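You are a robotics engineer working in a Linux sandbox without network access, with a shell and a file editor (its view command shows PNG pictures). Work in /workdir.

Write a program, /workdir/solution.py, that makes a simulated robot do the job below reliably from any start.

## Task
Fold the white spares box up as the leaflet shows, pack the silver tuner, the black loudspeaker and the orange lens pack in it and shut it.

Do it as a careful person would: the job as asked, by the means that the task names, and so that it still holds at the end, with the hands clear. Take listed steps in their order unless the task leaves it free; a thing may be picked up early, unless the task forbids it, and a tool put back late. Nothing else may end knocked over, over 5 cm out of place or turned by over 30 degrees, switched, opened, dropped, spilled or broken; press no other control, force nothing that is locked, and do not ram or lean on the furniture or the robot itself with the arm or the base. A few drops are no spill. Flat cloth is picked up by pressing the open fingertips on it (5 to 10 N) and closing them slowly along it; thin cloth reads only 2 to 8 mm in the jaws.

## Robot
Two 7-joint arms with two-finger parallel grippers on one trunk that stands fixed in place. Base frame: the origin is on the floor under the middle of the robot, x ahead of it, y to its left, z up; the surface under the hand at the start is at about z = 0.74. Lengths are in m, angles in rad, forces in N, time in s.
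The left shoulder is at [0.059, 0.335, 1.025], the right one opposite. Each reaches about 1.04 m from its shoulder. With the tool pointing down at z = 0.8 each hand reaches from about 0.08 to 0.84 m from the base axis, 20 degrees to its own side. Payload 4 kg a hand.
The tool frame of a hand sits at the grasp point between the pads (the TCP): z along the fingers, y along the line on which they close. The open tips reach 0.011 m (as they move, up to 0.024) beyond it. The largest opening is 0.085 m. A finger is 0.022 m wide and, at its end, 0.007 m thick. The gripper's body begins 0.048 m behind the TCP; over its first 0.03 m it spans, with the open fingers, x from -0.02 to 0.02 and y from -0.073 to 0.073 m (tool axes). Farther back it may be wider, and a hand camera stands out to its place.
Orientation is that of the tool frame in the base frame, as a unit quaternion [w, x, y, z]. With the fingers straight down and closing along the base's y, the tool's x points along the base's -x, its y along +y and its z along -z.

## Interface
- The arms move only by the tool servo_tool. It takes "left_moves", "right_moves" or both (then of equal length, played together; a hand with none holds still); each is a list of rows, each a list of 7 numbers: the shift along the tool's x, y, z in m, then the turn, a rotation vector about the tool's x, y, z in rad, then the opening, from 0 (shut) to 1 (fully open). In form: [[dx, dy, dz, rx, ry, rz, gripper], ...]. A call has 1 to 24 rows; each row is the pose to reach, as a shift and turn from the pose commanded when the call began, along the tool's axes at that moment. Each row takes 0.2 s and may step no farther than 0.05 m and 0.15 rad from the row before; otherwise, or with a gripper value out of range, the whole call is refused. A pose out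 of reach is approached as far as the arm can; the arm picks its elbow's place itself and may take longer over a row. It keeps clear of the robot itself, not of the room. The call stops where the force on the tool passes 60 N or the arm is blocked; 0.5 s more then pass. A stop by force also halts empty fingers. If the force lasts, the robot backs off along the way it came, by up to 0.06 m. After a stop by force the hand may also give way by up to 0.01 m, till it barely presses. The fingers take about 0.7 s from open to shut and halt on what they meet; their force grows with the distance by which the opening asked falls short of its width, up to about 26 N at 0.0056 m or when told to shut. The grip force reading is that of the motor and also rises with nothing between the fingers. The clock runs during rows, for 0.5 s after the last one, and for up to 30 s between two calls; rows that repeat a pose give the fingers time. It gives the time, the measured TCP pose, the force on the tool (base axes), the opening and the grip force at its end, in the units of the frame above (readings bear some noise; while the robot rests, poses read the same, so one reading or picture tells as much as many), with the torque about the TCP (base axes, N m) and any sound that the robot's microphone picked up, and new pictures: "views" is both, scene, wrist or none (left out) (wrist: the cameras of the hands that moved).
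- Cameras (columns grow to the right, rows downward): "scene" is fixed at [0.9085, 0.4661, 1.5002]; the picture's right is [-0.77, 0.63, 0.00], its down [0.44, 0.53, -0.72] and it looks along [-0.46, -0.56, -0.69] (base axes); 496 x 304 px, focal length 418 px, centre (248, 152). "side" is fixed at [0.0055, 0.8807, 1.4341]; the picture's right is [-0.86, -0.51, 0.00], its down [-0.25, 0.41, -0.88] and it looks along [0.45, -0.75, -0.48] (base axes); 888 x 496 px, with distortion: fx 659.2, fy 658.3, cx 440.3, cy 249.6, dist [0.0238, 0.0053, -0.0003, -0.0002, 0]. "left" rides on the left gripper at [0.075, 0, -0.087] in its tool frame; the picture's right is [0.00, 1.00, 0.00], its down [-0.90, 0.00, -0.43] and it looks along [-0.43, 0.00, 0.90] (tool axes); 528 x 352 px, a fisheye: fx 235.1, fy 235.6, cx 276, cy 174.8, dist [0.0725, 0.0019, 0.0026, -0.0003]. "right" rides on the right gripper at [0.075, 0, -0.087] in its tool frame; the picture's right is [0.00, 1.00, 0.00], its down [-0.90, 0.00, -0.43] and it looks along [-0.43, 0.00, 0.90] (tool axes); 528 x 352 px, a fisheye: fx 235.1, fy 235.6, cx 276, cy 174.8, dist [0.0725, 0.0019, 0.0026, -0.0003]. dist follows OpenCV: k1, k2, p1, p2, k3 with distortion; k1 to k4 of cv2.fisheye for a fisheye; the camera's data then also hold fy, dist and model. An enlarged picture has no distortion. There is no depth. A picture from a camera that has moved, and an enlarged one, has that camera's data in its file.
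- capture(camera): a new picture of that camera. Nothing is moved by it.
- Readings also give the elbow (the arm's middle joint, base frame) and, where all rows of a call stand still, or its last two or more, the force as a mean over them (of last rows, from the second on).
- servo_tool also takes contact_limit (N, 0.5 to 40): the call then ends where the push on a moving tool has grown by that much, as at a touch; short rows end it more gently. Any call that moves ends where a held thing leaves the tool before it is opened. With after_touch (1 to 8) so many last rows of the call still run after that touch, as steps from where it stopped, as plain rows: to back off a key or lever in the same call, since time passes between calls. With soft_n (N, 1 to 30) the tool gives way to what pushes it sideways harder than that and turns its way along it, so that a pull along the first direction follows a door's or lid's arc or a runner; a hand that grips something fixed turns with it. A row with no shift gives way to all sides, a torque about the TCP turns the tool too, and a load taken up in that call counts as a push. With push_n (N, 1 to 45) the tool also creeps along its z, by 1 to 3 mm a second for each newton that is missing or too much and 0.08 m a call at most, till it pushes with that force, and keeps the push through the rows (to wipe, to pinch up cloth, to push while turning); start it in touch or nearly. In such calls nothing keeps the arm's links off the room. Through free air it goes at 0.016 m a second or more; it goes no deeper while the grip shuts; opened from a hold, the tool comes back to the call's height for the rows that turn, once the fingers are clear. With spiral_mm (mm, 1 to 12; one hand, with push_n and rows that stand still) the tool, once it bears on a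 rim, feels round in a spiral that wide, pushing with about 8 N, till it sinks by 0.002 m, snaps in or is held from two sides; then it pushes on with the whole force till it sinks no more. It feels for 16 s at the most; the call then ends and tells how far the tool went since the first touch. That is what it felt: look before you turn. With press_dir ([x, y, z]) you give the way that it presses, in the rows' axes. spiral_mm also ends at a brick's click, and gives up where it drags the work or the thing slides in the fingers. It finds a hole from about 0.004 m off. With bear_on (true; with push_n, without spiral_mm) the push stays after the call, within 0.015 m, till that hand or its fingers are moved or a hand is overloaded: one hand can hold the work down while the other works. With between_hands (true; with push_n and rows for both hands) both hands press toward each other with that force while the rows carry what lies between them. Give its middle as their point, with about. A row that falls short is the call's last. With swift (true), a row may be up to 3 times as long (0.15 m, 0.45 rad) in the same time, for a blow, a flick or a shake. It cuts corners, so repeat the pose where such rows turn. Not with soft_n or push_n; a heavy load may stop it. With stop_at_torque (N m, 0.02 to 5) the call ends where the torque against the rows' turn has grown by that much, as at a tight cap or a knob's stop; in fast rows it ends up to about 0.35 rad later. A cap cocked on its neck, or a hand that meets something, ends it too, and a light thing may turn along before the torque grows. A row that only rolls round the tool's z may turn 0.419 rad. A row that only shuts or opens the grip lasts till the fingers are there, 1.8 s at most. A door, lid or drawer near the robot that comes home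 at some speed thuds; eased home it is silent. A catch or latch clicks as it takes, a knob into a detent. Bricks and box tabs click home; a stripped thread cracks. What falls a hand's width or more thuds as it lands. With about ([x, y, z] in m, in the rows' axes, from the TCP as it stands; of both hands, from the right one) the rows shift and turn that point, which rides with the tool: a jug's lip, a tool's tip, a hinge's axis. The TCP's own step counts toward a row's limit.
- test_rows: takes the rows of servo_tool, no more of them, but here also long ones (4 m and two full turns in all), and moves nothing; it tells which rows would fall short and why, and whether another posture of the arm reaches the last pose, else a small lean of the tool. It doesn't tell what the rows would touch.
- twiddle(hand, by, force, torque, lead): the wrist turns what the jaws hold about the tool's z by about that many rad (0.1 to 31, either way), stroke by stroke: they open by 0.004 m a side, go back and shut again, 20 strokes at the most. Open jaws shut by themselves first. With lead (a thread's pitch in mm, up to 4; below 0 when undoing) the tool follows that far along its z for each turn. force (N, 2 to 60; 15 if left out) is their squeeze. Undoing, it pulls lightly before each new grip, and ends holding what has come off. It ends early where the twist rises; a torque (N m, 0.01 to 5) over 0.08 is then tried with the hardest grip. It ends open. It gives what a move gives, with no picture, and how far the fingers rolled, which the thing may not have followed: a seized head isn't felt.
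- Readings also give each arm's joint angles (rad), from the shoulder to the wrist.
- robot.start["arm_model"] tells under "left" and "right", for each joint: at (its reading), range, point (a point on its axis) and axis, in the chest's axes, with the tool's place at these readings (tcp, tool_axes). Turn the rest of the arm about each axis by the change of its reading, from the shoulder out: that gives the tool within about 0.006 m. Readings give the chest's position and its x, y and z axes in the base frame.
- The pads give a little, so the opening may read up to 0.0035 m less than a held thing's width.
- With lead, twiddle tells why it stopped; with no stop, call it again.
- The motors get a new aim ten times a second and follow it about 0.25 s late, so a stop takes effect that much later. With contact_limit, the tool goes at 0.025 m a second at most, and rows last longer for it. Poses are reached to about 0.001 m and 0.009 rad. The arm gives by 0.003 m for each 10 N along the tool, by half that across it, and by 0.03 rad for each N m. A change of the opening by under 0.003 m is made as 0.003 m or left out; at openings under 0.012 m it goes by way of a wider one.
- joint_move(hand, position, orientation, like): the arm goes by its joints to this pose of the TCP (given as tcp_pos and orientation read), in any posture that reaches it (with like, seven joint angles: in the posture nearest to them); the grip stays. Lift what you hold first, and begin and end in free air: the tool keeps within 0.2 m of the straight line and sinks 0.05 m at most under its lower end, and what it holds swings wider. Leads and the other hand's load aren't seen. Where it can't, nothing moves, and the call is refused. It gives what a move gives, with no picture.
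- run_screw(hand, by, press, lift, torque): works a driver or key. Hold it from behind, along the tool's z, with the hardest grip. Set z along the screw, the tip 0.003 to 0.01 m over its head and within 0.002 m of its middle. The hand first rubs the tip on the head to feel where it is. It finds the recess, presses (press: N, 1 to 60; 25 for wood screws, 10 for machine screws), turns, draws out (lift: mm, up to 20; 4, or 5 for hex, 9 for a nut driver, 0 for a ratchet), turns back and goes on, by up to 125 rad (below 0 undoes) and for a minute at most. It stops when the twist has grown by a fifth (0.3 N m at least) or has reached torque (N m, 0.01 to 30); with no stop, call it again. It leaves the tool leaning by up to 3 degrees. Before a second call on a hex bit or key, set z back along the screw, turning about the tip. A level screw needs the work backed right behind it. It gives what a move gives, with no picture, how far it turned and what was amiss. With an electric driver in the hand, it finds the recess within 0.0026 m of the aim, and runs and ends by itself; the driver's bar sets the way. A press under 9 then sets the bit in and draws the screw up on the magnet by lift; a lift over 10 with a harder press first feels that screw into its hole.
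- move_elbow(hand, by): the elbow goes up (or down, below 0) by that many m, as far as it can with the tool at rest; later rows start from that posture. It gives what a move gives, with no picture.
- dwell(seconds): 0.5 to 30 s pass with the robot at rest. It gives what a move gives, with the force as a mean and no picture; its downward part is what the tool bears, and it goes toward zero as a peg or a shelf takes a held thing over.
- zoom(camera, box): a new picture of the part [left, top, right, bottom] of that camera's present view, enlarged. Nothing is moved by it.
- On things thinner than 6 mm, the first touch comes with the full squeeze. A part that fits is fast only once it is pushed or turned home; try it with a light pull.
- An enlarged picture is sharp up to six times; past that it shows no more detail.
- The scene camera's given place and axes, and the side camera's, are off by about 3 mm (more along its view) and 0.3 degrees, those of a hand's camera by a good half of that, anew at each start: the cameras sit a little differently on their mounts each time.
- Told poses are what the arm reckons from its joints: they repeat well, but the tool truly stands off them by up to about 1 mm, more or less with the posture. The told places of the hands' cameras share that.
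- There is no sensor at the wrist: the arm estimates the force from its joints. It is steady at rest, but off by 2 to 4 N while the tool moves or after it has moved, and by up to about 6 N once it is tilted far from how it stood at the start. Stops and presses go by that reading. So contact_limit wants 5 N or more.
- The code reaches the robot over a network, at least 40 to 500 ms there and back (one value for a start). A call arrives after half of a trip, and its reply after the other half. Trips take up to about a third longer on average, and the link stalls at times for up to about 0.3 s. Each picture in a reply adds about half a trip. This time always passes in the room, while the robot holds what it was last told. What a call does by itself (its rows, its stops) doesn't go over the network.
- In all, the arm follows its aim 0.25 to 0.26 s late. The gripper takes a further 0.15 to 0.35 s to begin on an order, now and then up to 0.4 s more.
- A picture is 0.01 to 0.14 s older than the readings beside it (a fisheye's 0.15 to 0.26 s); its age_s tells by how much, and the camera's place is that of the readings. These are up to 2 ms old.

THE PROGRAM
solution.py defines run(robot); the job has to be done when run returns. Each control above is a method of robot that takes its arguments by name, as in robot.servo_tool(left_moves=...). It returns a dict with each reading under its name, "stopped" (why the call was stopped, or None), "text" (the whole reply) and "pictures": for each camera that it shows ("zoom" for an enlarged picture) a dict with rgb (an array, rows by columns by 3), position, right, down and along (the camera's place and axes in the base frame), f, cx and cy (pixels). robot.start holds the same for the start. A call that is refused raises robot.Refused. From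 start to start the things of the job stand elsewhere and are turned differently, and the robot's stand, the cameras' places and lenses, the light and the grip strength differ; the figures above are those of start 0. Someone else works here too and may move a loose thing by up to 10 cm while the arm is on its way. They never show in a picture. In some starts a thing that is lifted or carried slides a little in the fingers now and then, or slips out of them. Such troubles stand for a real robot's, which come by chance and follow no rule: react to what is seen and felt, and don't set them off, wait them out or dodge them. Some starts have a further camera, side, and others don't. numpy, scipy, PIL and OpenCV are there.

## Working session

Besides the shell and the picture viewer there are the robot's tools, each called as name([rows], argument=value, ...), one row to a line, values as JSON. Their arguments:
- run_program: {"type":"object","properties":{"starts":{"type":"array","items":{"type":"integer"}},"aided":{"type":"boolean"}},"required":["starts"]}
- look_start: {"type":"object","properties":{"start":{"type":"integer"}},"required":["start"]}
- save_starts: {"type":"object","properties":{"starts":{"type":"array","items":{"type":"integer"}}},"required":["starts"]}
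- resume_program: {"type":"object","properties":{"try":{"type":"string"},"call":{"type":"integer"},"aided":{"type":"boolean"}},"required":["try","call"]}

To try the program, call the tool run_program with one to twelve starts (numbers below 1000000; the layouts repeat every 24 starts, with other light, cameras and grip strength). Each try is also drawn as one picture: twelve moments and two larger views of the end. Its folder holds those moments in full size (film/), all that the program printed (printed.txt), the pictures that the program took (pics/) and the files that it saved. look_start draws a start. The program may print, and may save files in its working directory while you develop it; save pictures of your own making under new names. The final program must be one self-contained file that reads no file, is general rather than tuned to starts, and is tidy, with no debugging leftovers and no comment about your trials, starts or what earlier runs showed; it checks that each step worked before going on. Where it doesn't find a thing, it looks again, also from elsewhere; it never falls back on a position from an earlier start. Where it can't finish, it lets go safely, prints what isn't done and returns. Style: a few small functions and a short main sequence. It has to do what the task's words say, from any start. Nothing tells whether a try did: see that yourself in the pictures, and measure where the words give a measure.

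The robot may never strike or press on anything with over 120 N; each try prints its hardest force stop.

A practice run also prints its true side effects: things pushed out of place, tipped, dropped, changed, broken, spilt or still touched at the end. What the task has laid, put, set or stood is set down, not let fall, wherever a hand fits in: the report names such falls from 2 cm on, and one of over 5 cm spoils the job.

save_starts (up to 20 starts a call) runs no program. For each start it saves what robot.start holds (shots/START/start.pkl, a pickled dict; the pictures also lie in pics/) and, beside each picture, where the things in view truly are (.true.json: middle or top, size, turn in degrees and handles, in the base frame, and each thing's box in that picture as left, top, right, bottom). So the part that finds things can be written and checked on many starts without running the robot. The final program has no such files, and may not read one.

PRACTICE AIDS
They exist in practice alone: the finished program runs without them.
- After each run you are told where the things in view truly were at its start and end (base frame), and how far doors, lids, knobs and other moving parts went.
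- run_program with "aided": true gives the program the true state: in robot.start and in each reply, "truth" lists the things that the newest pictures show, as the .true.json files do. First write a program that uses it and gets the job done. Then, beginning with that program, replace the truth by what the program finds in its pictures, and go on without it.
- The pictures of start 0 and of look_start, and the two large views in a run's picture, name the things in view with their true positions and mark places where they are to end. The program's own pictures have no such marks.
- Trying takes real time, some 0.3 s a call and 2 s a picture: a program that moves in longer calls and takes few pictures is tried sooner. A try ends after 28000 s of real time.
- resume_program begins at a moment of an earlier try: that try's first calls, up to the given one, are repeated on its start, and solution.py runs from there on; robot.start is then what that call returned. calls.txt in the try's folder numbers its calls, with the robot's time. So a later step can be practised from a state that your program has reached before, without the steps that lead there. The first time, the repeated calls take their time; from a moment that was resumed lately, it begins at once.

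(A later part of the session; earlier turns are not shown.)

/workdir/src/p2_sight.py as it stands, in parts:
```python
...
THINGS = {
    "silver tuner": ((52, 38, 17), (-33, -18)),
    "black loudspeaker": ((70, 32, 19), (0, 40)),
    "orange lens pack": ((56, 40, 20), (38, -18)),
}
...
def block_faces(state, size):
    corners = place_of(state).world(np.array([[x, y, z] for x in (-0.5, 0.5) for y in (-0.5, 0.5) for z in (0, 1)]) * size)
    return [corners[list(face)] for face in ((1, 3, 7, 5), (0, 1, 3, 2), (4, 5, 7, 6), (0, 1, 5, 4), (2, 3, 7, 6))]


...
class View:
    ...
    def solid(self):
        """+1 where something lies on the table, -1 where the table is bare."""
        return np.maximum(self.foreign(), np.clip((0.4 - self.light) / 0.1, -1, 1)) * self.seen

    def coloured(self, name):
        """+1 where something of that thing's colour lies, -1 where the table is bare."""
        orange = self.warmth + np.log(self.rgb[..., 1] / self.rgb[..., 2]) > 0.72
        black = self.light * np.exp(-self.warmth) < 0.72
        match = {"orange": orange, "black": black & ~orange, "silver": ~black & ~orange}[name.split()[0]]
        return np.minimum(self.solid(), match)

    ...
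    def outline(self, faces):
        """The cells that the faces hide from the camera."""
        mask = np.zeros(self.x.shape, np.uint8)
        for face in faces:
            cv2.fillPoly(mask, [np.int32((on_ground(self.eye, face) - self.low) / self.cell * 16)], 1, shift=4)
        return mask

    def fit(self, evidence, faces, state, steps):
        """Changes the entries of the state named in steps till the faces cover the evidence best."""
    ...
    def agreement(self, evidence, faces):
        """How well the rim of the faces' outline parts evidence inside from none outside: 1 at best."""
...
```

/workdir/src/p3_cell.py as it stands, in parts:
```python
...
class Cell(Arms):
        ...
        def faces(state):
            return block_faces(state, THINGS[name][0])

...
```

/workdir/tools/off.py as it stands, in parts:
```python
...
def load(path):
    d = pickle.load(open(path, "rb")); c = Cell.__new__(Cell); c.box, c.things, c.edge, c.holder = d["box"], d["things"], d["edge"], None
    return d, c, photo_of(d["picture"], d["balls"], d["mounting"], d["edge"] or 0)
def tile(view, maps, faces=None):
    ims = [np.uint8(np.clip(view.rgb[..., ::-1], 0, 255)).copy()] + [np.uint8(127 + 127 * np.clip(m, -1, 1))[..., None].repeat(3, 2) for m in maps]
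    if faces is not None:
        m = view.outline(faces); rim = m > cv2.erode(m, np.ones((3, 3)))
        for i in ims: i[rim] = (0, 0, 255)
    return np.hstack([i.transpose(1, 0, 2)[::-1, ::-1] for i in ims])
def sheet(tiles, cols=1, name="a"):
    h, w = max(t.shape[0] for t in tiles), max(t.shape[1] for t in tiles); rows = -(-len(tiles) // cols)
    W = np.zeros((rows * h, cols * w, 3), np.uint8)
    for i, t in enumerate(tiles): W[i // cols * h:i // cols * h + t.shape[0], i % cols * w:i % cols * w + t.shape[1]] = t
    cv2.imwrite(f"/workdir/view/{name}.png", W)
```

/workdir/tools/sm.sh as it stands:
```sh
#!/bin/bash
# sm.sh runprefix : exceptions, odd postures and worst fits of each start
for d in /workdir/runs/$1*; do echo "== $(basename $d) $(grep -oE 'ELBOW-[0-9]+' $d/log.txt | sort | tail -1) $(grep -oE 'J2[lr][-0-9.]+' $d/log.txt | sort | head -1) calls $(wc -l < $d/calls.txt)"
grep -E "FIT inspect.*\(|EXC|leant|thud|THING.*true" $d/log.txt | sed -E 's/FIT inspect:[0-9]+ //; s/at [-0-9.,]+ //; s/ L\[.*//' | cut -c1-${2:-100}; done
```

```bash
cd /workdir; sh tools/sm.sh 097 | grep -vE "^\[[0-9]+\] q0.[5-9]"; for s in 30 36 26; do echo == $s; grep -B3 -A8 "EXC.*held" runs/097_start$s/log.txt | cut -c1-150 | sed 's/ R\[[^ ]*//' | grep -v "^   >" | head -13; done; tail -28 runs/097_start36/log.txt | cut -c1-130 | sed 's/ R\[[^ ]*//'
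```

```text
== 097_start26 ELBOW-643  calls 266
[203] 447s lower:921 EXC stopped in row 5 (left hand): the held thing left the tool; :
== 097_start27 ELBOW-660  calls 287
[7] THING orange lens pack guess 522,56 true [0.525, 0.049, 0.75]
[196] THING orange lens pack guess 522,56 true [0.525, 0.049, 0.75]
[214] THING orange lens pack guess 522,56 true [0.525, 0.049, 0.75]
== 097_start30 ELBOW-630  calls 283
[222] 439s lower:921 EXC stopped in row 5 (left hand): the held thing left the tool; :
== 097_start36   calls 265
[233] 464s lower:921 EXC stopped in row 12 (left hand): the held thing left the tool;:
[240] THING orange lens pack guess 486,80 true [0.488, 0.073, 0.75]
[242] THING orange lens pack guess 490,80 true [0.488, 0.073, 0.75]
[255] THING orange lens pack guess 486,96 true [0.487, 0.09, 0.75]
[257] THING orange lens pack guess 486,100 true [0.487, 0.09, 0.75]
[259] THING orange lens pack guess 490,96 true [0.487, 0.09, 0.75]
[262] THING orange lens pack guess 490,104 true [0.487, 0.09, 0.75]
[264] THING orange lens pack guess 478,104 true [0.487, 0.09, 0.75]
== 30
[220] 436s pick_up:909: L[109,-136,5]F[2,-2,1]w60 box[1,2,1]y0t0 
[221] 437s pick_up:912: L[108,-136,6]F[2,-1,-1]w32g23 box[1,2,1]y0t0 
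[222] 439s lower:921 EXC stopped in row 5 (left hand): the held thing left the tool; : L[97,-116,71]F[3,0,-1]w23 box[1,2,1]y0
[223] 440s let_go:616: L[97,-115,90]F[2,0,-2]w23 box[1,2,1]y0t0 
[224] 444s inspect:516: L[-1,-270,150]F[0,1,0]w0 box[1,2,1]y0t0 
[225] FIT inspect:520 q0.69 at 464.2,-65.1,180.0 err 1.0,1.9,0.0 
[226] 446s pack:1059: L[-1,-270,150]F[0,0,-1]w0 box[1,2,1]y0t0 
[228] 454s search:573: L[-26,-175,260]F[0,0,-2]w0 box[1,2,1]y0t0 
[229] THING black loudspeaker guess 338,84 at 348,65,110 err 1.1,1.2,-0
[229] THING orange lens pack guess 582,204 at 580,192,87 err -1.5,1.0,1
[230] 460s pick_up:901: L[116,-130,74]F[1,-1,0]w85 box[1,2,1]y0t0 
== 36
[231] 458s pick_up:909: L[-124,-230,4]F[0,2,2]w68 box[2,2,1]y0t0 
[232] 461s pick_up:912: L[-125,-230,5]F[1,2,1]w40g25 box[2,2,1]y0t0 
[233] 464s lower:921 EXC stopped in row 12 (left hand): the held thing left the tool;: L[-2,-70,70]F[0,0,0]w32 box[2,2,1]y0t0 
[234] 465s let_go:616: L[-2,-71,90]F[0,1,0]w32 box[2,2,1]y0t0 
[235] 469s inspect:516: L[0,-270,150]F[-1,0,1]w0 box[2,2,1]y0t0 
[236] FIT inspect:520 q0.66 at 453.8,-35.3,179.9 err 1.9,1.7,-0.1 
[237] 472s pack:1059: L[0,-270,149]F[-2,0,1]w0 box[2,2,1]y0t0 
[239] 480s search:573: L[-31,-145,260]F[0,-1,0]w0 box[2,2,1]y0t0 
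[240] THING orange lens pack guess 486,80 true [0.488, 0.073, 0.75]
[241] 482s search:573: L[-72,-35,260]F[0,-2,2]w0 box[2,2,1]y0t0 
[242] THING orange lens pack guess 490,80 true [0.488, 0.073, 0.75]
== 26
[201] 443s pick_up:909: L[-13,-294,3]F[2,0,-3]w60 box[1,1,1]y0t0 
[202] 445s pick_up:912: L[-14,-294,4]F[1,1,-4]w32g40 box[1,1,1]y0t0 
[203] 447s lower:921 EXC stopped in row 5 (left hand): the held thing left the tool; : L[-12,-264,69]F[1,-2,-3]w24 box[1,1,1]
[204] 449s let_go:616: L[-12,-264,90]F[1,1,-5]w24 box[1,1,1]y0t0 
[205] 454s inspect:516: L[0,-270,150]F[1,2,-7]w0 box[1,1,1]y0t0 
[206] FIT inspect:520 q0.68 at 508.6,-176.3,179.8 err 1.2,2.1,0.1 
[207] 458s pack:1059: L[0,-269,150]F[1,2,-7]w0 box[2,2,1]y0t0 
[209] 466s search:573: L[-28,-287,260]F[1,3,-2]w0 box[2,2,1]y0t0 
[210] THING black loudspeaker guess 514,148 at 515,140,174 err 0.8,-0.5,2
[210] THING orange lens pack guess 618,-24 at 619,-34,159 err 1.8,-0.5,-3
[211] 470s pick_up:901: L[-4,-317,74]F[3,1,-2]w85 box[2,2,1]y0t0 
[236] FIT inspect:520 q0.66 at 453.8,-35.3,179.9 err 1.9,1.7,-0.1 
[237] 472s pack:1059: L[0,-270,149]F[-2,0,1]w0 box[2,2,1]y0t0 
[239] 480s search:573: L[-31,-145,260]F[0,-1,0]w0 box[2,2,1]y0t0 
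[240] THING orange lens pack guess 486,80 true [0.488, 0.073, 0.75]
[241] 482s search:573: L[-72,-35,260]F[0,-2,2]w0 box[2,2,1]y0t0 
[242] THING orange lens pack guess 490,80 true [0.488, 0.073, 0.75]
[243] 485s search:573: L[39,-255,259]F[0,0,0]w0 box[2,2,1]y0t0 
[244] THING orange lens pack guess 490,80 at 493,71,183 err 5.0,-2.0,1
[245] 489s pick_up:901: L[-39,-107,75]F[1,0,2]w85 box[2,2,1]y0t0 
[246] THING orange lens pack guess 493,71 at 486,71,183 err -1.8,-2.0,1
[247] 491s pick_up:908: L[-34,-104,36]F[0,3,7]w73 box[1,-12,1]y1t0 
   > stopped in row 4 (left hand): the force on the tool changed by as much as was asked; the commanded pose now lies on the row's
[248] 492s pick_up:909: L[-33,-104,23]F[0,2,5]w71 box[0,-20,1]y2t0 BW=22 
[249] 494s let_go:616: L[-32,-105,88]F[-1,1,-1]w68 box[0,-20,1]y2t0 
[250] 499s inspect:516: L[3,-271,149]F[-1,2,0]w0 box[0,-20,1]y2t0 L=-2 
[251] FIT inspect:520 q0.64 at 455.6,-11.8,181.8 err 1.9,3.6,-0.0 
[252] 502s pack:1059: L[-4,-247,149]F[-1,1,0]w0 box[2,3,1]y0t0 
[254] 510s search:573: L[-32,-121,258]F[1,1,1]w0 box[2,3,1]y0t0 
[255] THING orange lens pack guess 486,96 true [0.487, 0.09, 0.75]
[256] 511s search:573: L[-70,-10,258]F[1,1,2]w0 box[2,3,1]y0t0 
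[257] THING orange lens pack guess 486,100 true [0.487, 0.09, 0.75]
[258] 514s search:573: L[35,-233,259]F[-1,1,3]w0 box[2,3,1]y0t0 
[259] THING orange lens pack guess 490,96 true [0.487, 0.09, 0.75]
[261] 523s search:573: L[-73,-140,258]F[1,-1,0]w0 box[2,3,1]y0t0 
[262] THING orange lens pack guess 490,104 true [0.487, 0.09, 0.75]
[263] 528s search:573: L[28,-113,258]F[-1,1,0]w0 box[2,3,1]y0t0 
[264] THING orange lens pack guess 478,104 true [0.487, 0.09, 0.75]
[265] 530s let_go:616: L[29,-113,256]F[-1,1,1]w0 box[2,3,1]y0t0 
```

```bash
cd /workdir
cat > tools/t10.py <<'EOF'
import sys; sys.path.insert(0, "/workdir/tools")
from off import *
T=[]
for p,name in [a.split(":") for a in sys.argv[1:]]:
    name=[n for n in THINGS if name in n][0]
    d,c,ph = load(f"/workdir/runs/{p}.pkl"); t=d["truth"][name]; g=dict(x=t["centre"][0]*1000,y=t["centre"][1]*1000,yaw=t["yaw"])
    v = ph((g["x"]-100,g["y"]-100),(g["x"]+100,g["y"]+100),0.8); faces=lambda s: block_faces(s, THINGS[name][0])
    so=v.solid(); s,_=v.fit(so,faces,g,{"x":6,"y":6,"yaw":12}); body=v.outline(faces(s))>0
    print(p, round(v.agreement(so,faces(s)),2), round((v.coloured(name)[body]>0).mean(),2), np.median(v.rgb[body],0))
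    T.append(tile(v,[so,v.coloured(name)],faces(s)))
sheet(T,2)
EOF
python3 tools/t10.py 097_start27/photo007:lens 097_start27/photo196:lens 097_start36/photo240:lens 097_start36/photo242:lens 097_start36/photo255:lens 097_start36/photo259:lens; grep THING runs/097_start27/log.txt | grep lens
```

```text
097_start27/photo007 0.54 0.5 [254.09473 224.14453 177.46875]
097_start27/photo196 0.53 0.55 [254.17188 219.82031 173.02344]
097_start36/photo240 0.11 0.66 [241.7539  189.46875 140.375  ]
097_start36/photo242 0.25 0.69 [252.70117 205.48877 154.48633]
097_start36/photo255 0.11 0.61 [219.53125 177.88867 136.39111]
097_start36/photo259 0.42 0.92 [225.97559 146.74121  70.7334 ]
[7] THING orange lens pack guess 522,56 true [0.525, 0.049, 0.75]
[9] THING orange lens pack guess 522,52 at 525,46,180 err 0.0,-3.0,2
[196] THING orange lens pack guess 522,56 true [0.525, 0.049, 0.75]
[198] THING orange lens pack guess 522,56 at 524,47,177 err -1.5,-1.6,-1
[214] THING orange lens pack guess 522,56 true [0.525, 0.049, 0.75]
[216] THING orange lens pack guess 522,52 at 525,46,180 err 0.0,-3.0,2
[218] THING orange lens pack guess 525,46 at 522,48,177 err -3.0,-1.1,-1
```

View /workdir/view/a.png

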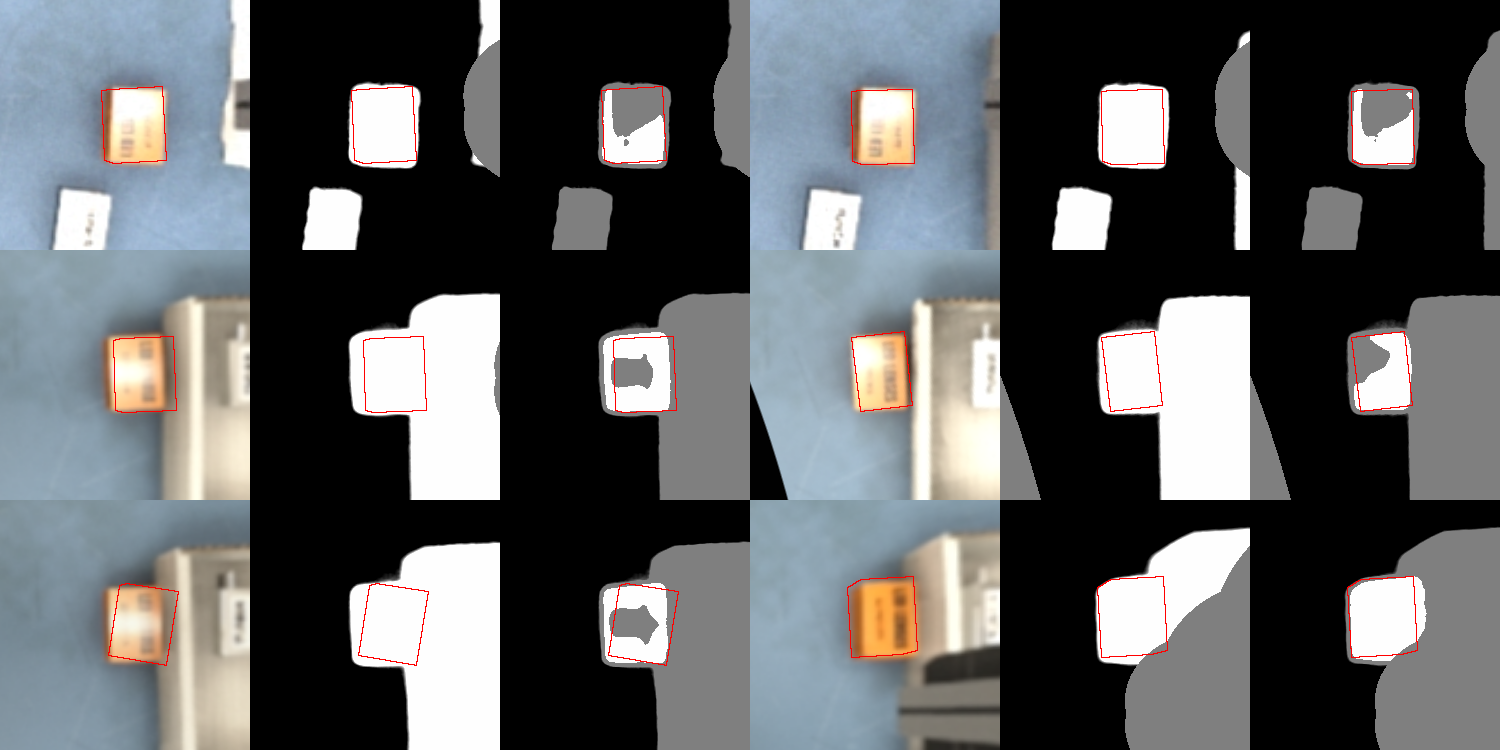

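```bash
cd /workdir; ls; wc -l src/*.py; cat src/p1_arms.py
```

```text
e.py
lib0.py
lib0_066.py
ops.py
ops_066.py
pics
runs
shots
solution.py
src
src_090
start0
tools
view
  104 src/dev.py
   11 src/e.py
  250 src/p1_arms.py
  208 src/p2_sight.py
  161 src/p3_cell.py
  356 src/p4_steps.py
  118 src/p5_main.py
 1208 total
"""Folds the spares box, packs it and shuts it.

Lengths are in mm and angles in degrees; heights count from the table top.
The box's frame lies in the middle of its base: +y points to the lid, -y to the
front, and +x to the side that faces the robot once the box is squared up.
A pose is [tip x, y, z, camera's bearing, lean x, lean y, opening].
"""
import contextlib
import re

import cv2
import numpy as np
from scipy.spatial.transform import Rotation

TABLE = np.array([0, 0, 740.0])
UP = np.array([0, 0, 1.0])
HANDS = ("left", "right")
SHOULDER = {"left": np.array([59, 335, 285.0]), "right": np.array([59, -335, 285.0])}
WRIST_STOP = {"left": 145, "right": 215}
WRIST_BACK, WRIST_FOLD, WRIST_REACH = 334, 250, 722
READY = {"left": ([0.49, 0.22, 1.0], [-0.2, 0.5, -0.6, 1.5, 0.3, 1.2, 2.7]),
         "right": ([0.48, -0.21, 1.0], [-0.3, 0.5, -0.9, 1.5, 0.4, 1.3, 2.5])}
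OPEN = 85
TIP_CORNERS = np.array([[x, y, 0.0] for x in (-11, 11) for y in (-7, 7)])


class Trouble(Exception):
    """A move did not go as meant; the step may be tried again."""


class Unfinished(Exception):
    """A step could not be done."""


# ---------------------------------------------------------------- geometry

def cos(angle):
    return np.cos(np.radians(angle))


def sin(angle):
    return np.sin(np.radians(angle))


def unit(bearing):
    return np.array([cos(bearing), sin(bearing), 0.0])


def turn(axis, angle):
    return Rotation.from_rotvec(np.asarray(axis, float) * angle, degrees=True).as_matrix()


def wrap(angle, period=360):
    return (angle + period / 2) % period - period / 2


def stance(camera, lean=0, towards=0):
    """A hand with its camera at one bearing and its wrist leaning towards another."""
    return np.array([camera, *lean * unit(towards)[:2]])


def tool_axes(held):
    camera, lean_x, lean_y = held
    return turn([-lean_y, lean_x, 0], 1) @ turn(UP, camera) @ np.diag([1, -1, -1])


def stance_of(axes):
    up = -axes[:, 2]
    lean = np.degrees(np.arccos(np.clip(up[2], -1, 1)))
    towards = np.degrees(np.arctan2(up[1], up[0]))
    camera = turn(unit(towards + 90), -lean) @ axes[:, 0]
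    return stance(np.degrees(np.arctan2(camera[1], camera[0])), lean, towards)


def tip_length(opening):
    """How far the fingertips reach beyond the TCP."""
    return np.sqrt(57.15 ** 2 - (opening / 2 - 4.9) ** 2) - 32.6


def shifted(pose, by):
    return np.array([*pose[:3] + by, *pose[3:]])


def raised(pose, height):
    return np.array([*pose[:2], max(pose[2], height), *pose[3:]])


def opened(pose, opening):
    return np.array([*pose[:6], min(opening, OPEN)])


class Place:
    """A frame on the table."""

    def __init__(self, x=0.0, y=0.0, yaw=0.0):
        self.x, self.y, self.yaw = x, y, yaw

    def world(self, points):
        return np.asarray(points, float) @ turn(UP, self.yaw).T + [self.x, self.y, 0]

    def local(self, points):
        return (np.asarray(points, float) - [self.x, self.y, 0]) @ turn(UP, self.yaw)

    def pose(self, tip, held, opening=0):
        lean = turn(UP, self.yaw)[:2, :2] @ held[1:]
        return np.array([*self.world(tip), held[0] + self.yaw, *lean, opening])

    def touch(self, point, held, push=-UP):
        """The pose in which shut fingertips, going along push, meet the point with their leading edge."""
        corners = TIP_CORNERS @ tool_axes(held).T
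        lead = np.exp(corners @ push)
        return self.pose(point - lead @ corners / lead.sum(), held)


WORLD = Place()


# ---------------------------------------------------------------- arms

class Arms:
    def __init__(self, robot):
        self.robot, self.reading = robot, robot.start
        self.aim = {hand: self.measured(hand, self.width(hand)) for hand in HANDS}

    def width(self, hand):
        return min(OPEN, self.reading[hand + "_gripper_width"] * 1000)

    def force(self, hand):
        return np.array(self.reading[hand + "_contact_force"])

    def measured(self, hand, opening=None):
        opening = self.aim[hand][6] if opening is None else opening
        axes = Rotation.from_quat(np.roll(self.reading[hand + "_orientation"], -1)).as_matrix()
        tcp = np.array(self.reading[hand + "_tcp_pos"]) * 1000 - TABLE
        return self.unwound(hand, [*tcp + axes[:, 2] * tip_length(opening), *stance_of(axes), opening])

    def tip(self, hand):
        return self.measured(hand)[:3]

    def give(self, hand):
        """How far the tip is pushed off its aim."""
        return self.tip(hand) - self.aim[hand][:3]

    @staticmethod
    def unwound(hand, pose):
        """The same pose, with the bearing counted from the stop of that wrist."""
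        pose = np.array(pose, float)
        pose[3] = (pose[3] - WRIST_STOP[hand]) % 360 + WRIST_STOP[hand]
        return pose

    @staticmethod
    def wrist(hand, pose):
        """Where the wrist is, from the shoulder."""
        return pose[:3] - tool_axes(pose[3:6])[:, 2] * WRIST_BACK - SHOULDER[hand]

    def reaches(self, hand, pose):
        return np.linalg.norm(self.wrist(hand, pose)) <= WRIST_REACH

    def eased(self, hand, pose):
        """The pose, leaning towards the shoulder or away from it as far as the arm needs to reach it."""
        pose = self.unwound(hand, pose)
        for _ in range(100):
            wrist = self.wrist(hand, pose)
            lacking = np.clip(np.linalg.norm(wrist), WRIST_FOLD, WRIST_REACH) - np.linalg.norm(wrist)
            if not lacking:
                break
            pose[4:6] += 0.5 * np.sign(lacking) * wrist[:2] / np.linalg.norm(wrist[:2])
        return pose

    def get_ready(self):
        """Takes both arms to the posture from which their wrists turn as far as the job needs."""
        for hand, (position, joints) in READY.items():
            self.reading = self.robot.joint_move(hand=hand, position=position, orientation=[0, 0, 1, 0], like=joints)
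            self.aim[hand] = self.measured(hand)

    def rows(self, ways, step):
        """The poses of the ways, cut into steps that the arms take together."""
        last, rows = {hand: self.aim[hand] for hand in ways}, []
        for i in range(max(map(len, ways.values()))):
            goal = {hand: self.eased(hand, way[min(i, len(way) - 1)]) for hand, way in ways.items()}
            gaps = [goal[hand] - last[hand] for hand in ways]
            count = int(max(max(np.linalg.norm(gap[:3]) / step, np.linalg.norm(gap[3:6]) / 7) for gap in gaps)) + 1
            for share in np.arange(1, count + 1) / count:
                rows.append({hand: (last[hand] + (goal[hand] - last[hand]) * share, goal[hand][6]) for hand in ways})
            last = goal
        return rows

    def relative(self, hand, pose, opening):
        """A pose as a row of servo_tool."""
        aim = self.aim[hand]
        base, axes = tool_axes(aim[3:6]), tool_axes(pose[3:6])
        shift = pose[:3] - axes[:, 2] * tip_length(pose[6]) - aim[:3] + base[:, 2] * tip_length(aim[6])
        spin = Rotation.from_matrix(base.T @ axes).as_rotvec()
        return [float(value) for value in (*shift @ base / 1000, *spin, opening / OPEN)]

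    def move(self, step=32, carrying=False, gently=False, **ways):
        """Takes one hand or both through lists of poses, at most step mm in a row."""
        rows, options = self.rows(ways, step), {"contact_limit": 10} if gently else {}
        while rows:
            part = rows[:24]
            moves = {hand + "_moves": [self.relative(hand, *row[hand]) for row in part] for hand in part[0]}
            self.reading = self.robot.servo_tool(**moves, **options)
            text, stopped = self.reading["text"], self.reading["stopped"]
            if not stopped and "out of reach" not in text:
                self.aim.update({hand: pose for hand, (pose, _) in part[-1].items()})
                rows = rows[24:]
                continue
            done = max(0, int((re.findall(r"row (\d+)", text) or [1])[0]) - 1)
            before = {hand: (pose, pose[6]) for hand, pose in self.aim.items()}
            rows = [{**before, **row} for row in rows[min(done, len(rows) - 1):]]
            self.aim.update({hand: self.measured(hand, rows[0][hand][1]) for hand in (HANDS if stopped else ways)})
            lost = "left the tool" in (stopped or "")
            if gently and not lost:
                return
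            if carrying or not lost:
                raise Trouble(stopped or "a pose is out of reach")

    def seek(self, hand, pose, limit=30, tries=3):
        """Makes up for the give of the arm, until the tip is at the pose or the force at the limit."""
        for _ in range(tries):
            error = pose[:3] - self.tip(hand)
            if np.linalg.norm(error) < 1.2 or np.linalg.norm(self.force(hand)) > limit:
                return
            self.move(**{hand: [shifted(self.aim[hand], error)] * 2})

    def over(self, hand, pose, height=85):
        """A way to the pose that keeps the tip at that height or above."""
        way = [raised(self.aim[hand], height), raised(pose, height), pose]
        return way[int(self.aim[hand][2] >= height):len(way) - int(pose[2] >= height)]

    def wait(self, seconds):
        self.reading = self.robot.dwell(seconds=seconds)

    def bulk(self):
        """Balls (centre, radius) that cover both arms."""
        balls = []
        for hand in HANDS:
            pose = self.measured(hand, self.width(hand))
            tip, axes, jaw = pose[:3], tool_axes(pose[3:6]), pose[6] / 2
            parts = [((0, side * (jaw + out), -back), size) for side in (-1, 1)
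                     for out, back, size in ((3, 8, 15), (8, 25, 17), (14, 45, 20))]
            parts += [((0, side * (30 + jaw / 2), -70), 27) for side in (-1, 0, 1)]
            parts += [((0, 0, -back), 50) for back in range(110, 340, 35)]
            parts += [((70, 0, -115), 40), ((55, 0, -185), 55)]
            balls += [(tip + axes @ offset, size) for offset, size in parts]
            elbow = np.array(self.reading[hand + "_elbow"]) * 1000 - TABLE
            balls += [(centre, 60) for centre in np.linspace(tip - axes[:, 2] * WRIST_BACK, elbow, 8)]
        return balls
```

```bash
cd /workdir; cat src/p2_sight.py
```

```text
# ---------------------------------------------------------------- the box and the things

def mirrored(outline):
    return outline + [(-x, y) for x, y in reversed(outline)]


# name: parent, a point of the crease, bearing away from the crease, outline on the flat blank
PANELS = {
    "base": (None, (0, 0), 0, mirrored([(86.5, -81.5), (86.5, 81.5)])),
    "front wall": ("base", (0, -81.5), -90, mirrored([(88, -81.5), (88, -130.5)])),
    "wall top": ("front wall", (0, -130.5), -90, mirrored([(86, -130.5), (85, -137.4)])),
    "inner wall": ("wall top", (0, -137.4), -90,
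                   mirrored([(84, -137.4), (81, -183.5), (63, -183.5), (61, -188.7), (33, -188.7), (31, -183.5)])),
    "back wall": ("base", (0, 81.5), 90, mirrored([(87, 81.5), (87, 130.5)])),
    "lid": ("back wall", (0, 130.5), 90, mirrored([(83.5, 130.5), (83.5, 283.6)])),
    "flap": ("lid", (0, 283.6), 90, mirrored([(78, 283.6), (66, 324)])),
}
SIGN = {"near": 1, "far": -1}
for side, sign in SIGN.items():
    for name, parent, crease, bearing, outline in (
            ("side", "base", (86.5, 0), 0, [(86.5, -80), (135.7, -80), (135.7, 80), (86.5, 80)]),
            ("front ear", side + " side", (0, -78.3), -90,
             [(89.5, -78.3), (134, -78.3), (134, -119), (124, -139), (89.5, -139)]),
            ("back ear", side + " side", (0, 78.3), 90,
             [(89.5, 78.3), (134.5, 78.3), (134.5, 115), (124, 135), (89.5, 135)]),
            ("wing", "lid", (82, 0), 0,
             [(82, 138), (90, 140), (100, 145), (112, 158), (124, 180), (124, 260), (82, 276)])):
        PANELS[f"{side} {name}"] = (parent, (sign * crease[0], crease[1]), 90 + sign * (bearing - 90),
                                    [(sign * x, y) for x, y in outline])
HALF_CARD = 1.4
COLOUR_WEIGHTS = np.float32([1, 0.3, 0.3])

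# name: length, width and height of the body; where it goes in the box
THINGS = {
    "silver tuner": ((52, 38, 17), (-33, -18)),
    "black loudspeaker": ((70, 32, 19), (0, 40)),
    "orange lens pack": ((56, 40, 20), (38, -18)),
}


def folded(angles):
    """For each panel, the map from the flat blank to the box's frame."""
    maps = {None: (np.eye(3), UP * HALF_CARD)}
    for name, (parent, crease, bearing, _) in PANELS.items():
        (outer, shift), point = maps[parent], np.array([*crease, 0.0])
        own = turn(unit(bearing - 90), angles[name]) if angles.get(name) else np.eye(3)
        maps[name] = (outer @ own, outer @ (point - own @ point) + shift)
    return maps


def on_panel(name, point, angles):
    """A point of the blank (z counts from the middle of the card) in the box's frame."""
    axes, shift = folded(angles)[name]
    return axes @ point + shift


def place_of(state):
    return Place(state["x"], state["y"], state["yaw"])


def apart(one, other):
    return np.hypot(one["x"] - other["x"], one["y"] - other["y"])


def box_faces(state):
    maps, place = folded(state), place_of(state)
    spin, origin = turn(UP, place.yaw), place.world(UP * state.get("z", 0))
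    return [(outline @ maps[name][0][:, :2].T + maps[name][1]) @ spin.T + origin
            for name, (*_, outline) in PANELS.items()]


def block_faces(state, size):
    corners = place_of(state).world(np.array([[x, y, z] for x in (-0.5, 0.5) for y in (-0.5, 0.5) for z in (0, 1)]) * size)
    return [corners[list(face)] for face in ((1, 3, 7, 5), (0, 1, 3, 2), (4, 5, 7, 6), (0, 1, 5, 4), (2, 3, 7, 6))]


# ---------------------------------------------------------------- sight

def on_ground(eye, points):
    """Where the lines of sight through the points meet the table."""
    return eye[:2] + (points[:, :2] - eye[:2]) * eye[2] / np.maximum(eye[2] - points[:, 2:], eye[2] / 3)


class View:
    """A hand camera's picture, laid out on a patch of the table's plane."""

    def __init__(self, picture, balls, low, high, cell, mounting=0, edge=0):
        self.eye = np.array(picture["position"]) * 1000 - TABLE + mounting
        self.low, self.cell = np.array(low, float), cell
        self.x, self.y = np.meshgrid(*(np.arange(a, b, cell, dtype=np.float32) for a, b in zip(low, high)))
        rays = (np.dstack([self.x, self.y, 0 * self.x]) - self.eye).astype(np.float32)
        rays /= np.linalg.norm(rays, axis=2, keepdims=True)
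        right, down, along = (rays @ np.float32(picture[axis]) for axis in ("right", "down", "along"))
        off_axis = np.arccos(np.clip(along, -1, 1 - 1e-7))
        bent = off_axis * (1 + sum(k * off_axis ** (2 * n + 2) for n, k in enumerate(picture["dist"]))) / np.sin(off_axis)
        u, v = picture["cx"] - 0.5 + picture["f"] * bent * right, picture["cy"] - 0.5 + picture["fy"] * bent * down
        rows, columns = picture["rgb"].shape[:2]
        self.rgb = cv2.remap(picture["rgb"].astype(np.float32), np.float32(u), np.float32(v), cv2.INTER_LINEAR) + 1
        self.seen = (u > 1) & (u < columns - 2) & (v > 1) & (v < rows - 2) & (off_axis < 1.02) & (self.x > edge)
        for centre, radius in balls:
            distance = np.linalg.norm(centre - self.eye)
            if distance > radius + 12:
                self.seen &= rays @ np.float32(centre - self.eye) < np.sqrt(distance ** 2 - radius ** 2)
        self.red, self.blue = self.rgb[..., 0], np.log(self.rgb[..., 2] / self.rgb[..., 0])
        lit = self.seen & (self.rgb[..., 2] > 60)
        if lit.sum() < 500:
            raise Trouble("the table is out of sight")
        table = lit & (abs(self.blue - np.percentile(self.blue[lit], 88)) < 0.07)
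        self.warmth = np.median(self.blue[table]) - self.blue
        self.light = self.red / np.median(self.red[table])

    def foreign(self):
        """+1 where the colour is not the table's, -1 where it is."""
        return np.clip(np.maximum((self.warmth - 0.14) / 0.07, (self.red - 218) / 15), -1, 1)

    def card(self):
        """+1 where there is white card, -1 where there is table, 0 where neither shows."""
        return self.sharpened(self.foreign() * self.seen)

    def solid(self):
        """+1 where something lies on the table, -1 where the table is bare."""
        return np.maximum(self.foreign(), np.clip((0.4 - self.light) / 0.1, -1, 1)) * self.seen

    def coloured(self, name):
        """+1 where something of that thing's colour lies, -1 where the table is bare."""
        orange = self.warmth + np.log(self.rgb[..., 1] / self.rgb[..., 2]) > 0.72
        black = self.light * np.exp(-self.warmth) < 0.72
        match = {"orange": orange, "black": black & ~orange, "silver": ~black & ~orange}[name.split()[0]]
        return np.minimum(self.solid(), match)

    def sharpened(self, rough):
        """Rough evidence, with its borders moved to halfway between the colours on either side."""
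        def brush(size):
            return cv2.getStructuringElement(cv2.MORPH_ELLIPSE, (int(size / self.cell) | 1,) * 2)

        def nearby(core):
            size = (int(16 / self.cell) | 1,) * 2
            weight = cv2.blur(np.float32(core), size)
            return cv2.blur(self.rgb * core[..., None], size) / np.maximum(weight, 1e-6)[..., None], weight > 0.02

        inside, outside = cv2.erode(np.uint8(rough > 0.3), brush(10)), cv2.erode(np.uint8(rough < -0.3), brush(4))
        (front, has_front), (back, has_back) = nearby(inside), nearby(outside)
        contrast = (front - back) * COLOUR_WEIGHTS
        share = ((self.rgb - back) * contrast).sum(axis=2) / np.maximum(((front - back) * contrast).sum(axis=2), 1)
        unlike_both = (rough > 0.3) & (share < 0)
        border = has_front & has_back & (inside == 0) & self.seen & ~unlike_both
        return np.where(border, np.clip(2 * share - 1, -1, 1), rough)

    def outline(self, faces):
        """The cells that the faces hide from the camera."""
        mask = np.zeros(self.x.shape, np.uint8)
        for face in faces:
            cv2.fillPoly(mask, [np.int32((on_ground(self.eye, face) - self.low) / self.cell * 16)], 1, shift=4)
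        return mask

    def fit(self, evidence, faces, state, steps):
        """Changes the entries of the state named in steps till the faces cover the evidence best."""
        def score(trial):
            mask = self.outline(faces(trial))
            return cv2.mean(evidence, mask)[0] * cv2.countNonZero(mask)

        evidence, best = np.float32(evidence), None
        for scale in (1, 1 / 2, 1 / 4, 1 / 8, 1 / 16):
            best, better = score(state), True
            while better:
                better = False
                for key, sense in ((key, sense) for key in steps for sense in (1, -1)):
                    trial = {**state, key: state[key] + sense * scale * steps[key]}
                    if key in PANELS and trial[key] < (-60 if "ear" in key else 0):
                        continue
                    value = score(trial)
                    if value > best + 2:
                        state, best, better = trial, value, True
        return state, best

    def agreement(self, evidence, faces):
        """How well the rim of the faces' outline parts evidence inside from none outside: 1 at best."""
        mask = self.outline(faces)
        brush = np.ones((int(12 / self.cell) | 1,) * 2, np.uint8)
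        inside, outside = (mask > cv2.erode(mask, brush)) & self.seen, (cv2.dilate(mask, brush) > mask) & self.seen
        if min(inside.sum(), outside.sum()) * self.cell ** 2 < 300:
            return 0.0
        return float(evidence[inside].mean() - evidence[outside].mean()) / 2


def table_bounds(views):
    """The x of the table's near edge, and the y to which it is seen to reach on the right."""
    blue = sum((view.foreign() < -0.5) & view.seen & (view.light > 0.5) for view in views)
    share = blue.sum(axis=0) / np.maximum(sum(view.seen for view in views).sum(axis=0), 30)
    cell, x, y = views[0].cell, views[0].x[0], views[0].y[:, 0]
    rise = np.convolve(share, np.repeat([1, -1], int(20 / cell)), "same")
    return float(x[np.argmax(rise)] - cell / 2), float(y[np.argmax((blue > 0).sum(axis=1) * cell > 100)])


def likely_places(view, evidence, faces, state, yaws):
    """The state moved to where the faces cover the evidence best, at each yaw, with its score."""
    found, evidence = [], np.float32(evidence)
    for yaw in yaws:
        trial = {**state, "x": float(view.x.mean()), "y": float(view.y.mean()), "yaw": yaw}
        mask = view.outline(faces(trial))
        rim = cv2.dilate(mask, np.ones((int(40 / view.cell) | 1,) * 2, np.uint8))
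        pattern = np.float32(2.0 * mask - rim)
        scores = cv2.filter2D(evidence, -1, pattern, borderType=cv2.BORDER_CONSTANT)
        best = np.unravel_index(np.argmax(scores), scores.shape)
        found.append((scores[best], {**trial, "x": float(view.x[best]), "y": float(view.y[best])}))
    return [state for _, state in sorted(found, key=lambda pair: -pair[0])]
```

```bash
cd /workdir; cat src/p3_cell.py
```

```text
# ---------------------------------------------------------------- the work cell

WHOLE_TABLE = (150, -800), (1050, 480)


class Cell(Arms):
    """The arms, with what is known of the box and the things."""

    def __init__(self, robot):
        super().__init__(robot)
        self.box, self.things, self.edge, self.end = dict.fromkeys(PANELS, 0.0), {}, 0, 0
        self.mounting = {hand: np.zeros(3) for hand in HANDS}
        self.holder, self.home, self.packed = None, None, set()

    @property
    def place(self):
        """The box's frame; a held box goes along with the holding finger."""
        x, y = 0, 0
        if self.holder:
            x, y = (self.tip(self.holder["hand"]) - self.holder["from"])[:2]
        return Place(self.box["x"] + x, self.box["y"] + y, self.box["yaw"])

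    def flat(self):
        """Whether the front of the box still lies open."""
        return self.box["inner wall"] < 45

    def photo(self, hand):
        """Takes a picture; gives a function that lays it out on a patch of the table."""
        picture = self.robot.capture(camera=hand)["pictures"][hand]
        balls, mounting = self.bulk(), tool_axes(self.measured(hand)[3:6]) @ self.mounting[hand]
        return lambda low, high, cell: View(picture, balls, low, high, cell, mounting, self.edge + 4)

    def fit_box(self, photo, guesses, steps):
        """The state that explains the photo best, starting from each guess, and how well it agrees."""
        eye = photo(*WHOLE_TABLE, 8).eye
        ground = np.vstack([on_ground(eye, face) for guess in guesses for face in box_faces(guess)])
        view = photo(ground.min(axis=0) - 45, ground.max(axis=0) + 45, 0.8)
        card = view.card()
        state, _ = max((view.fit(card, box_faces, guess, steps) for guess in guesses), key=lambda fit: fit[1])
        return state, view.agreement(card, box_faces(state))

    def overlook(self):
        """The pose from which the right hand's camera sees the whole box against the table."""
        middle = 70 if self.flat() else 90 if self.box["lid"] < 45 else 150
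        lean = np.clip((self.box["x"] - 480) / 3.5, 6, 22)
        return self.place.pose([20 + 3.6 * lean, middle, 200], stance(-180, lean, 0))

    def aside(self):
        """Where the left hand waits."""
        return self.place.pose([0, -270, 150], stance(40, 15, -90))

    def inspect(self, expected=None):
        """Looks at the box from above and measures its place and the angles of the panels named."""
        expected = expected or {}
        steps = {"x": 4, "y": 4, "yaw": 2, **dict.fromkeys(expected, 12)}
        before, self.box = self.box, {**self.box, **expected}
        for _ in range(3):
            self.move(left=self.over("left", self.aside()), right=self.over("right", self.overlook()))
            photo = self.photo("right")
            shapes = [{**self.box, **{name: before[name] + share * (expected[name] - before[name]) for name in expected}}
                      for share in (1, 0.5, 0)]
            state, agreement = self.fit_box(photo, shapes if expected else shapes[:1], steps)
            if agreement > 0.45 and apart(state, self.box) < 40:
                self.box = state
                return
            view = photo(*WHOLE_TABLE, 4)
            places = likely_places(view, view.card(), box_faces, self.box, self.box["yaw"] + np.arange(-60, 61, 6))
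            self.box = next((place for place in places if apart(place, before) < 160), self.box)
        raise Unfinished("the box cannot be made out")

    def confirm(self, hand):
        """Checks, just before a hand meets the box, that it is still where it was seen."""
        state, _ = self.fit_box(self.photo(hand), [self.box], {"x": 8, "y": 8})
        if apart(state, self.box) > 9:
            raise Trouble("the box has been moved")

    def calibrate(self):
        """Finds how the right camera sits on its mount, from two opposite views of the flat blank."""
        errors = []
        for camera in (170 - self.box["yaw"], -10 - self.box["yaw"]):
            self.move(right=[self.place.pose(unit(camera) * -25 + [0, 70, 220], stance(camera))])
            state, _ = self.fit_box(self.photo("right"), [{**self.box, "z": 0}], {"x": 4, "y": 4, "yaw": 2, "z": 4})
            errors.append(np.array([state["x"], state["y"], state["z"]]))
        error = (errors[1] - errors[0] * [1, 1, -1]) / 2
        if np.linalg.norm(error) > 15:
            raise Trouble("the blank has been moved")
        self.mounting["right"] -= error @ tool_axes(self.measured("right")[3:6])

    def fit_thing(self, photo, name, guess):
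        """The place of a thing near the guess, or None."""
        def faces(state):
            return block_faces(state, THINGS[name][0])

        view = photo((guess["x"] - 100, guess["y"] - 100), (guess["x"] + 100, guess["y"] + 100), 0.8)
        solid = view.solid()
        state, _ = view.fit(solid, faces, guess, {"x": 6, "y": 6, "yaw": 12})
        body = view.outline(faces(state)) > 0
        if view.agreement(solid, faces(state)) > 0.42 and (view.coloured(name)[body] > 0).mean() > 0.63:
            return state
        return None

    def spot(self, photo, name):
        """The place of a thing that lies on the table anywhere in the photo, or None."""
        view = photo(*WHOLE_TABLE, 4)
        guesses = likely_places(view, view.coloured(name), lambda state: block_faces(state, THINGS[name][0]), {}, range(0, 180, 15))
        return self.fit_thing(photo, name, guesses[0])

    def search(self, names):
        """Looks over the left part of the table from several places till these things are found."""
        for name in names:
            self.things.pop(name, None)
        for out, left, camera in ((190, 110, 90), (230, 0, 110), (120, 220, 90), (230, 130, 200), (130, 100, 0)):
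            if all(name in self.things for name in names):
                return
            self.move(left=self.over("left", WORLD.pose([self.edge + out, left, 260], stance(camera))))
            photo = self.photo("left")
            found = {name: self.spot(photo, name) for name in names if name not in self.things}
            self.things.update({name: state for name, state in found.items() if state})

    def survey(self):
        """Finds the table's edge, the flat blank and the things."""
        views = [View(self.robot.start["pictures"][hand], self.bulk(), *WHOLE_TABLE, 4) for hand in HANDS]
        self.get_ready()
        for x, y in ((420, -200), (600, -250), (520, -50)):
            self.move(left=[WORLD.pose([450, 250, 260], stance(180))], right=[WORLD.pose([x, y, 260], stance(170), OPEN)])
            views.append(self.photo("right")(*WHOLE_TABLE, 4))
            edge, end = table_bounds(views)
            card = np.clip(sum(view.card() for view in views), -1, 1) * (views[0].x > edge)
            self.box = likely_places(views[-1], card, box_faces, self.box, range(0, 360, 6))[0]
            if card[views[-1].outline(box_faces(self.box)) > 0].mean() > 0.7:
                self.edge, self.end = edge, end
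                return self.search(THINGS)
        raise Unfinished("the flat box was not found")

    def press(self, hand, spot, held, force=32):
        """Pins the box to the table with shut fingertips, without pushing it sideways."""
        pose = self.place.touch([*spot, 3], held)
        home = (SHOULDER[hand] - pose[:3]) * [1, 1, 0]
        dive = (0.3 * home / np.linalg.norm(home) - UP) * 19
        self.move(step=20, **{hand: [shifted(pose, UP * 2), shifted(pose, dive), shifted(pose, dive)]})
        felt = self.force(hand)
        dive = dive + felt * [0.6, 0.6, 0]
        dive *= np.clip(force / max(felt[2], 1), 0.8, 35 / np.linalg.norm(dive))
        self.move(**{hand: [shifted(pose, dive)] * 2})
        self.holder = {"hand": hand, "from": self.tip(hand)}

    def release(self):
        """From now on the box no longer goes along with the finger that held it."""
        place, self.holder = self.place, None
        self.box.update(x=place.x, y=place.y)

    def let_go(self):
        """Opens jaws that hold something and takes both hands straight up, clear of the box."""
        self.release()
        for hand in HANDS:
            if self.width(hand) > self.aim[hand][6] + 4:
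                self.move(**{hand: [opened(self.aim[hand], self.width(hand) + 9)] * 4})
        self.move(**{hand: [raised(self.measured(hand), self.tip(hand)[2] + 6), raised(self.measured(hand), 90)] for hand in HANDS})
        self.aim.update({hand: self.measured(hand) for hand in HANDS if np.linalg.norm(self.give(hand)) > 6})
```

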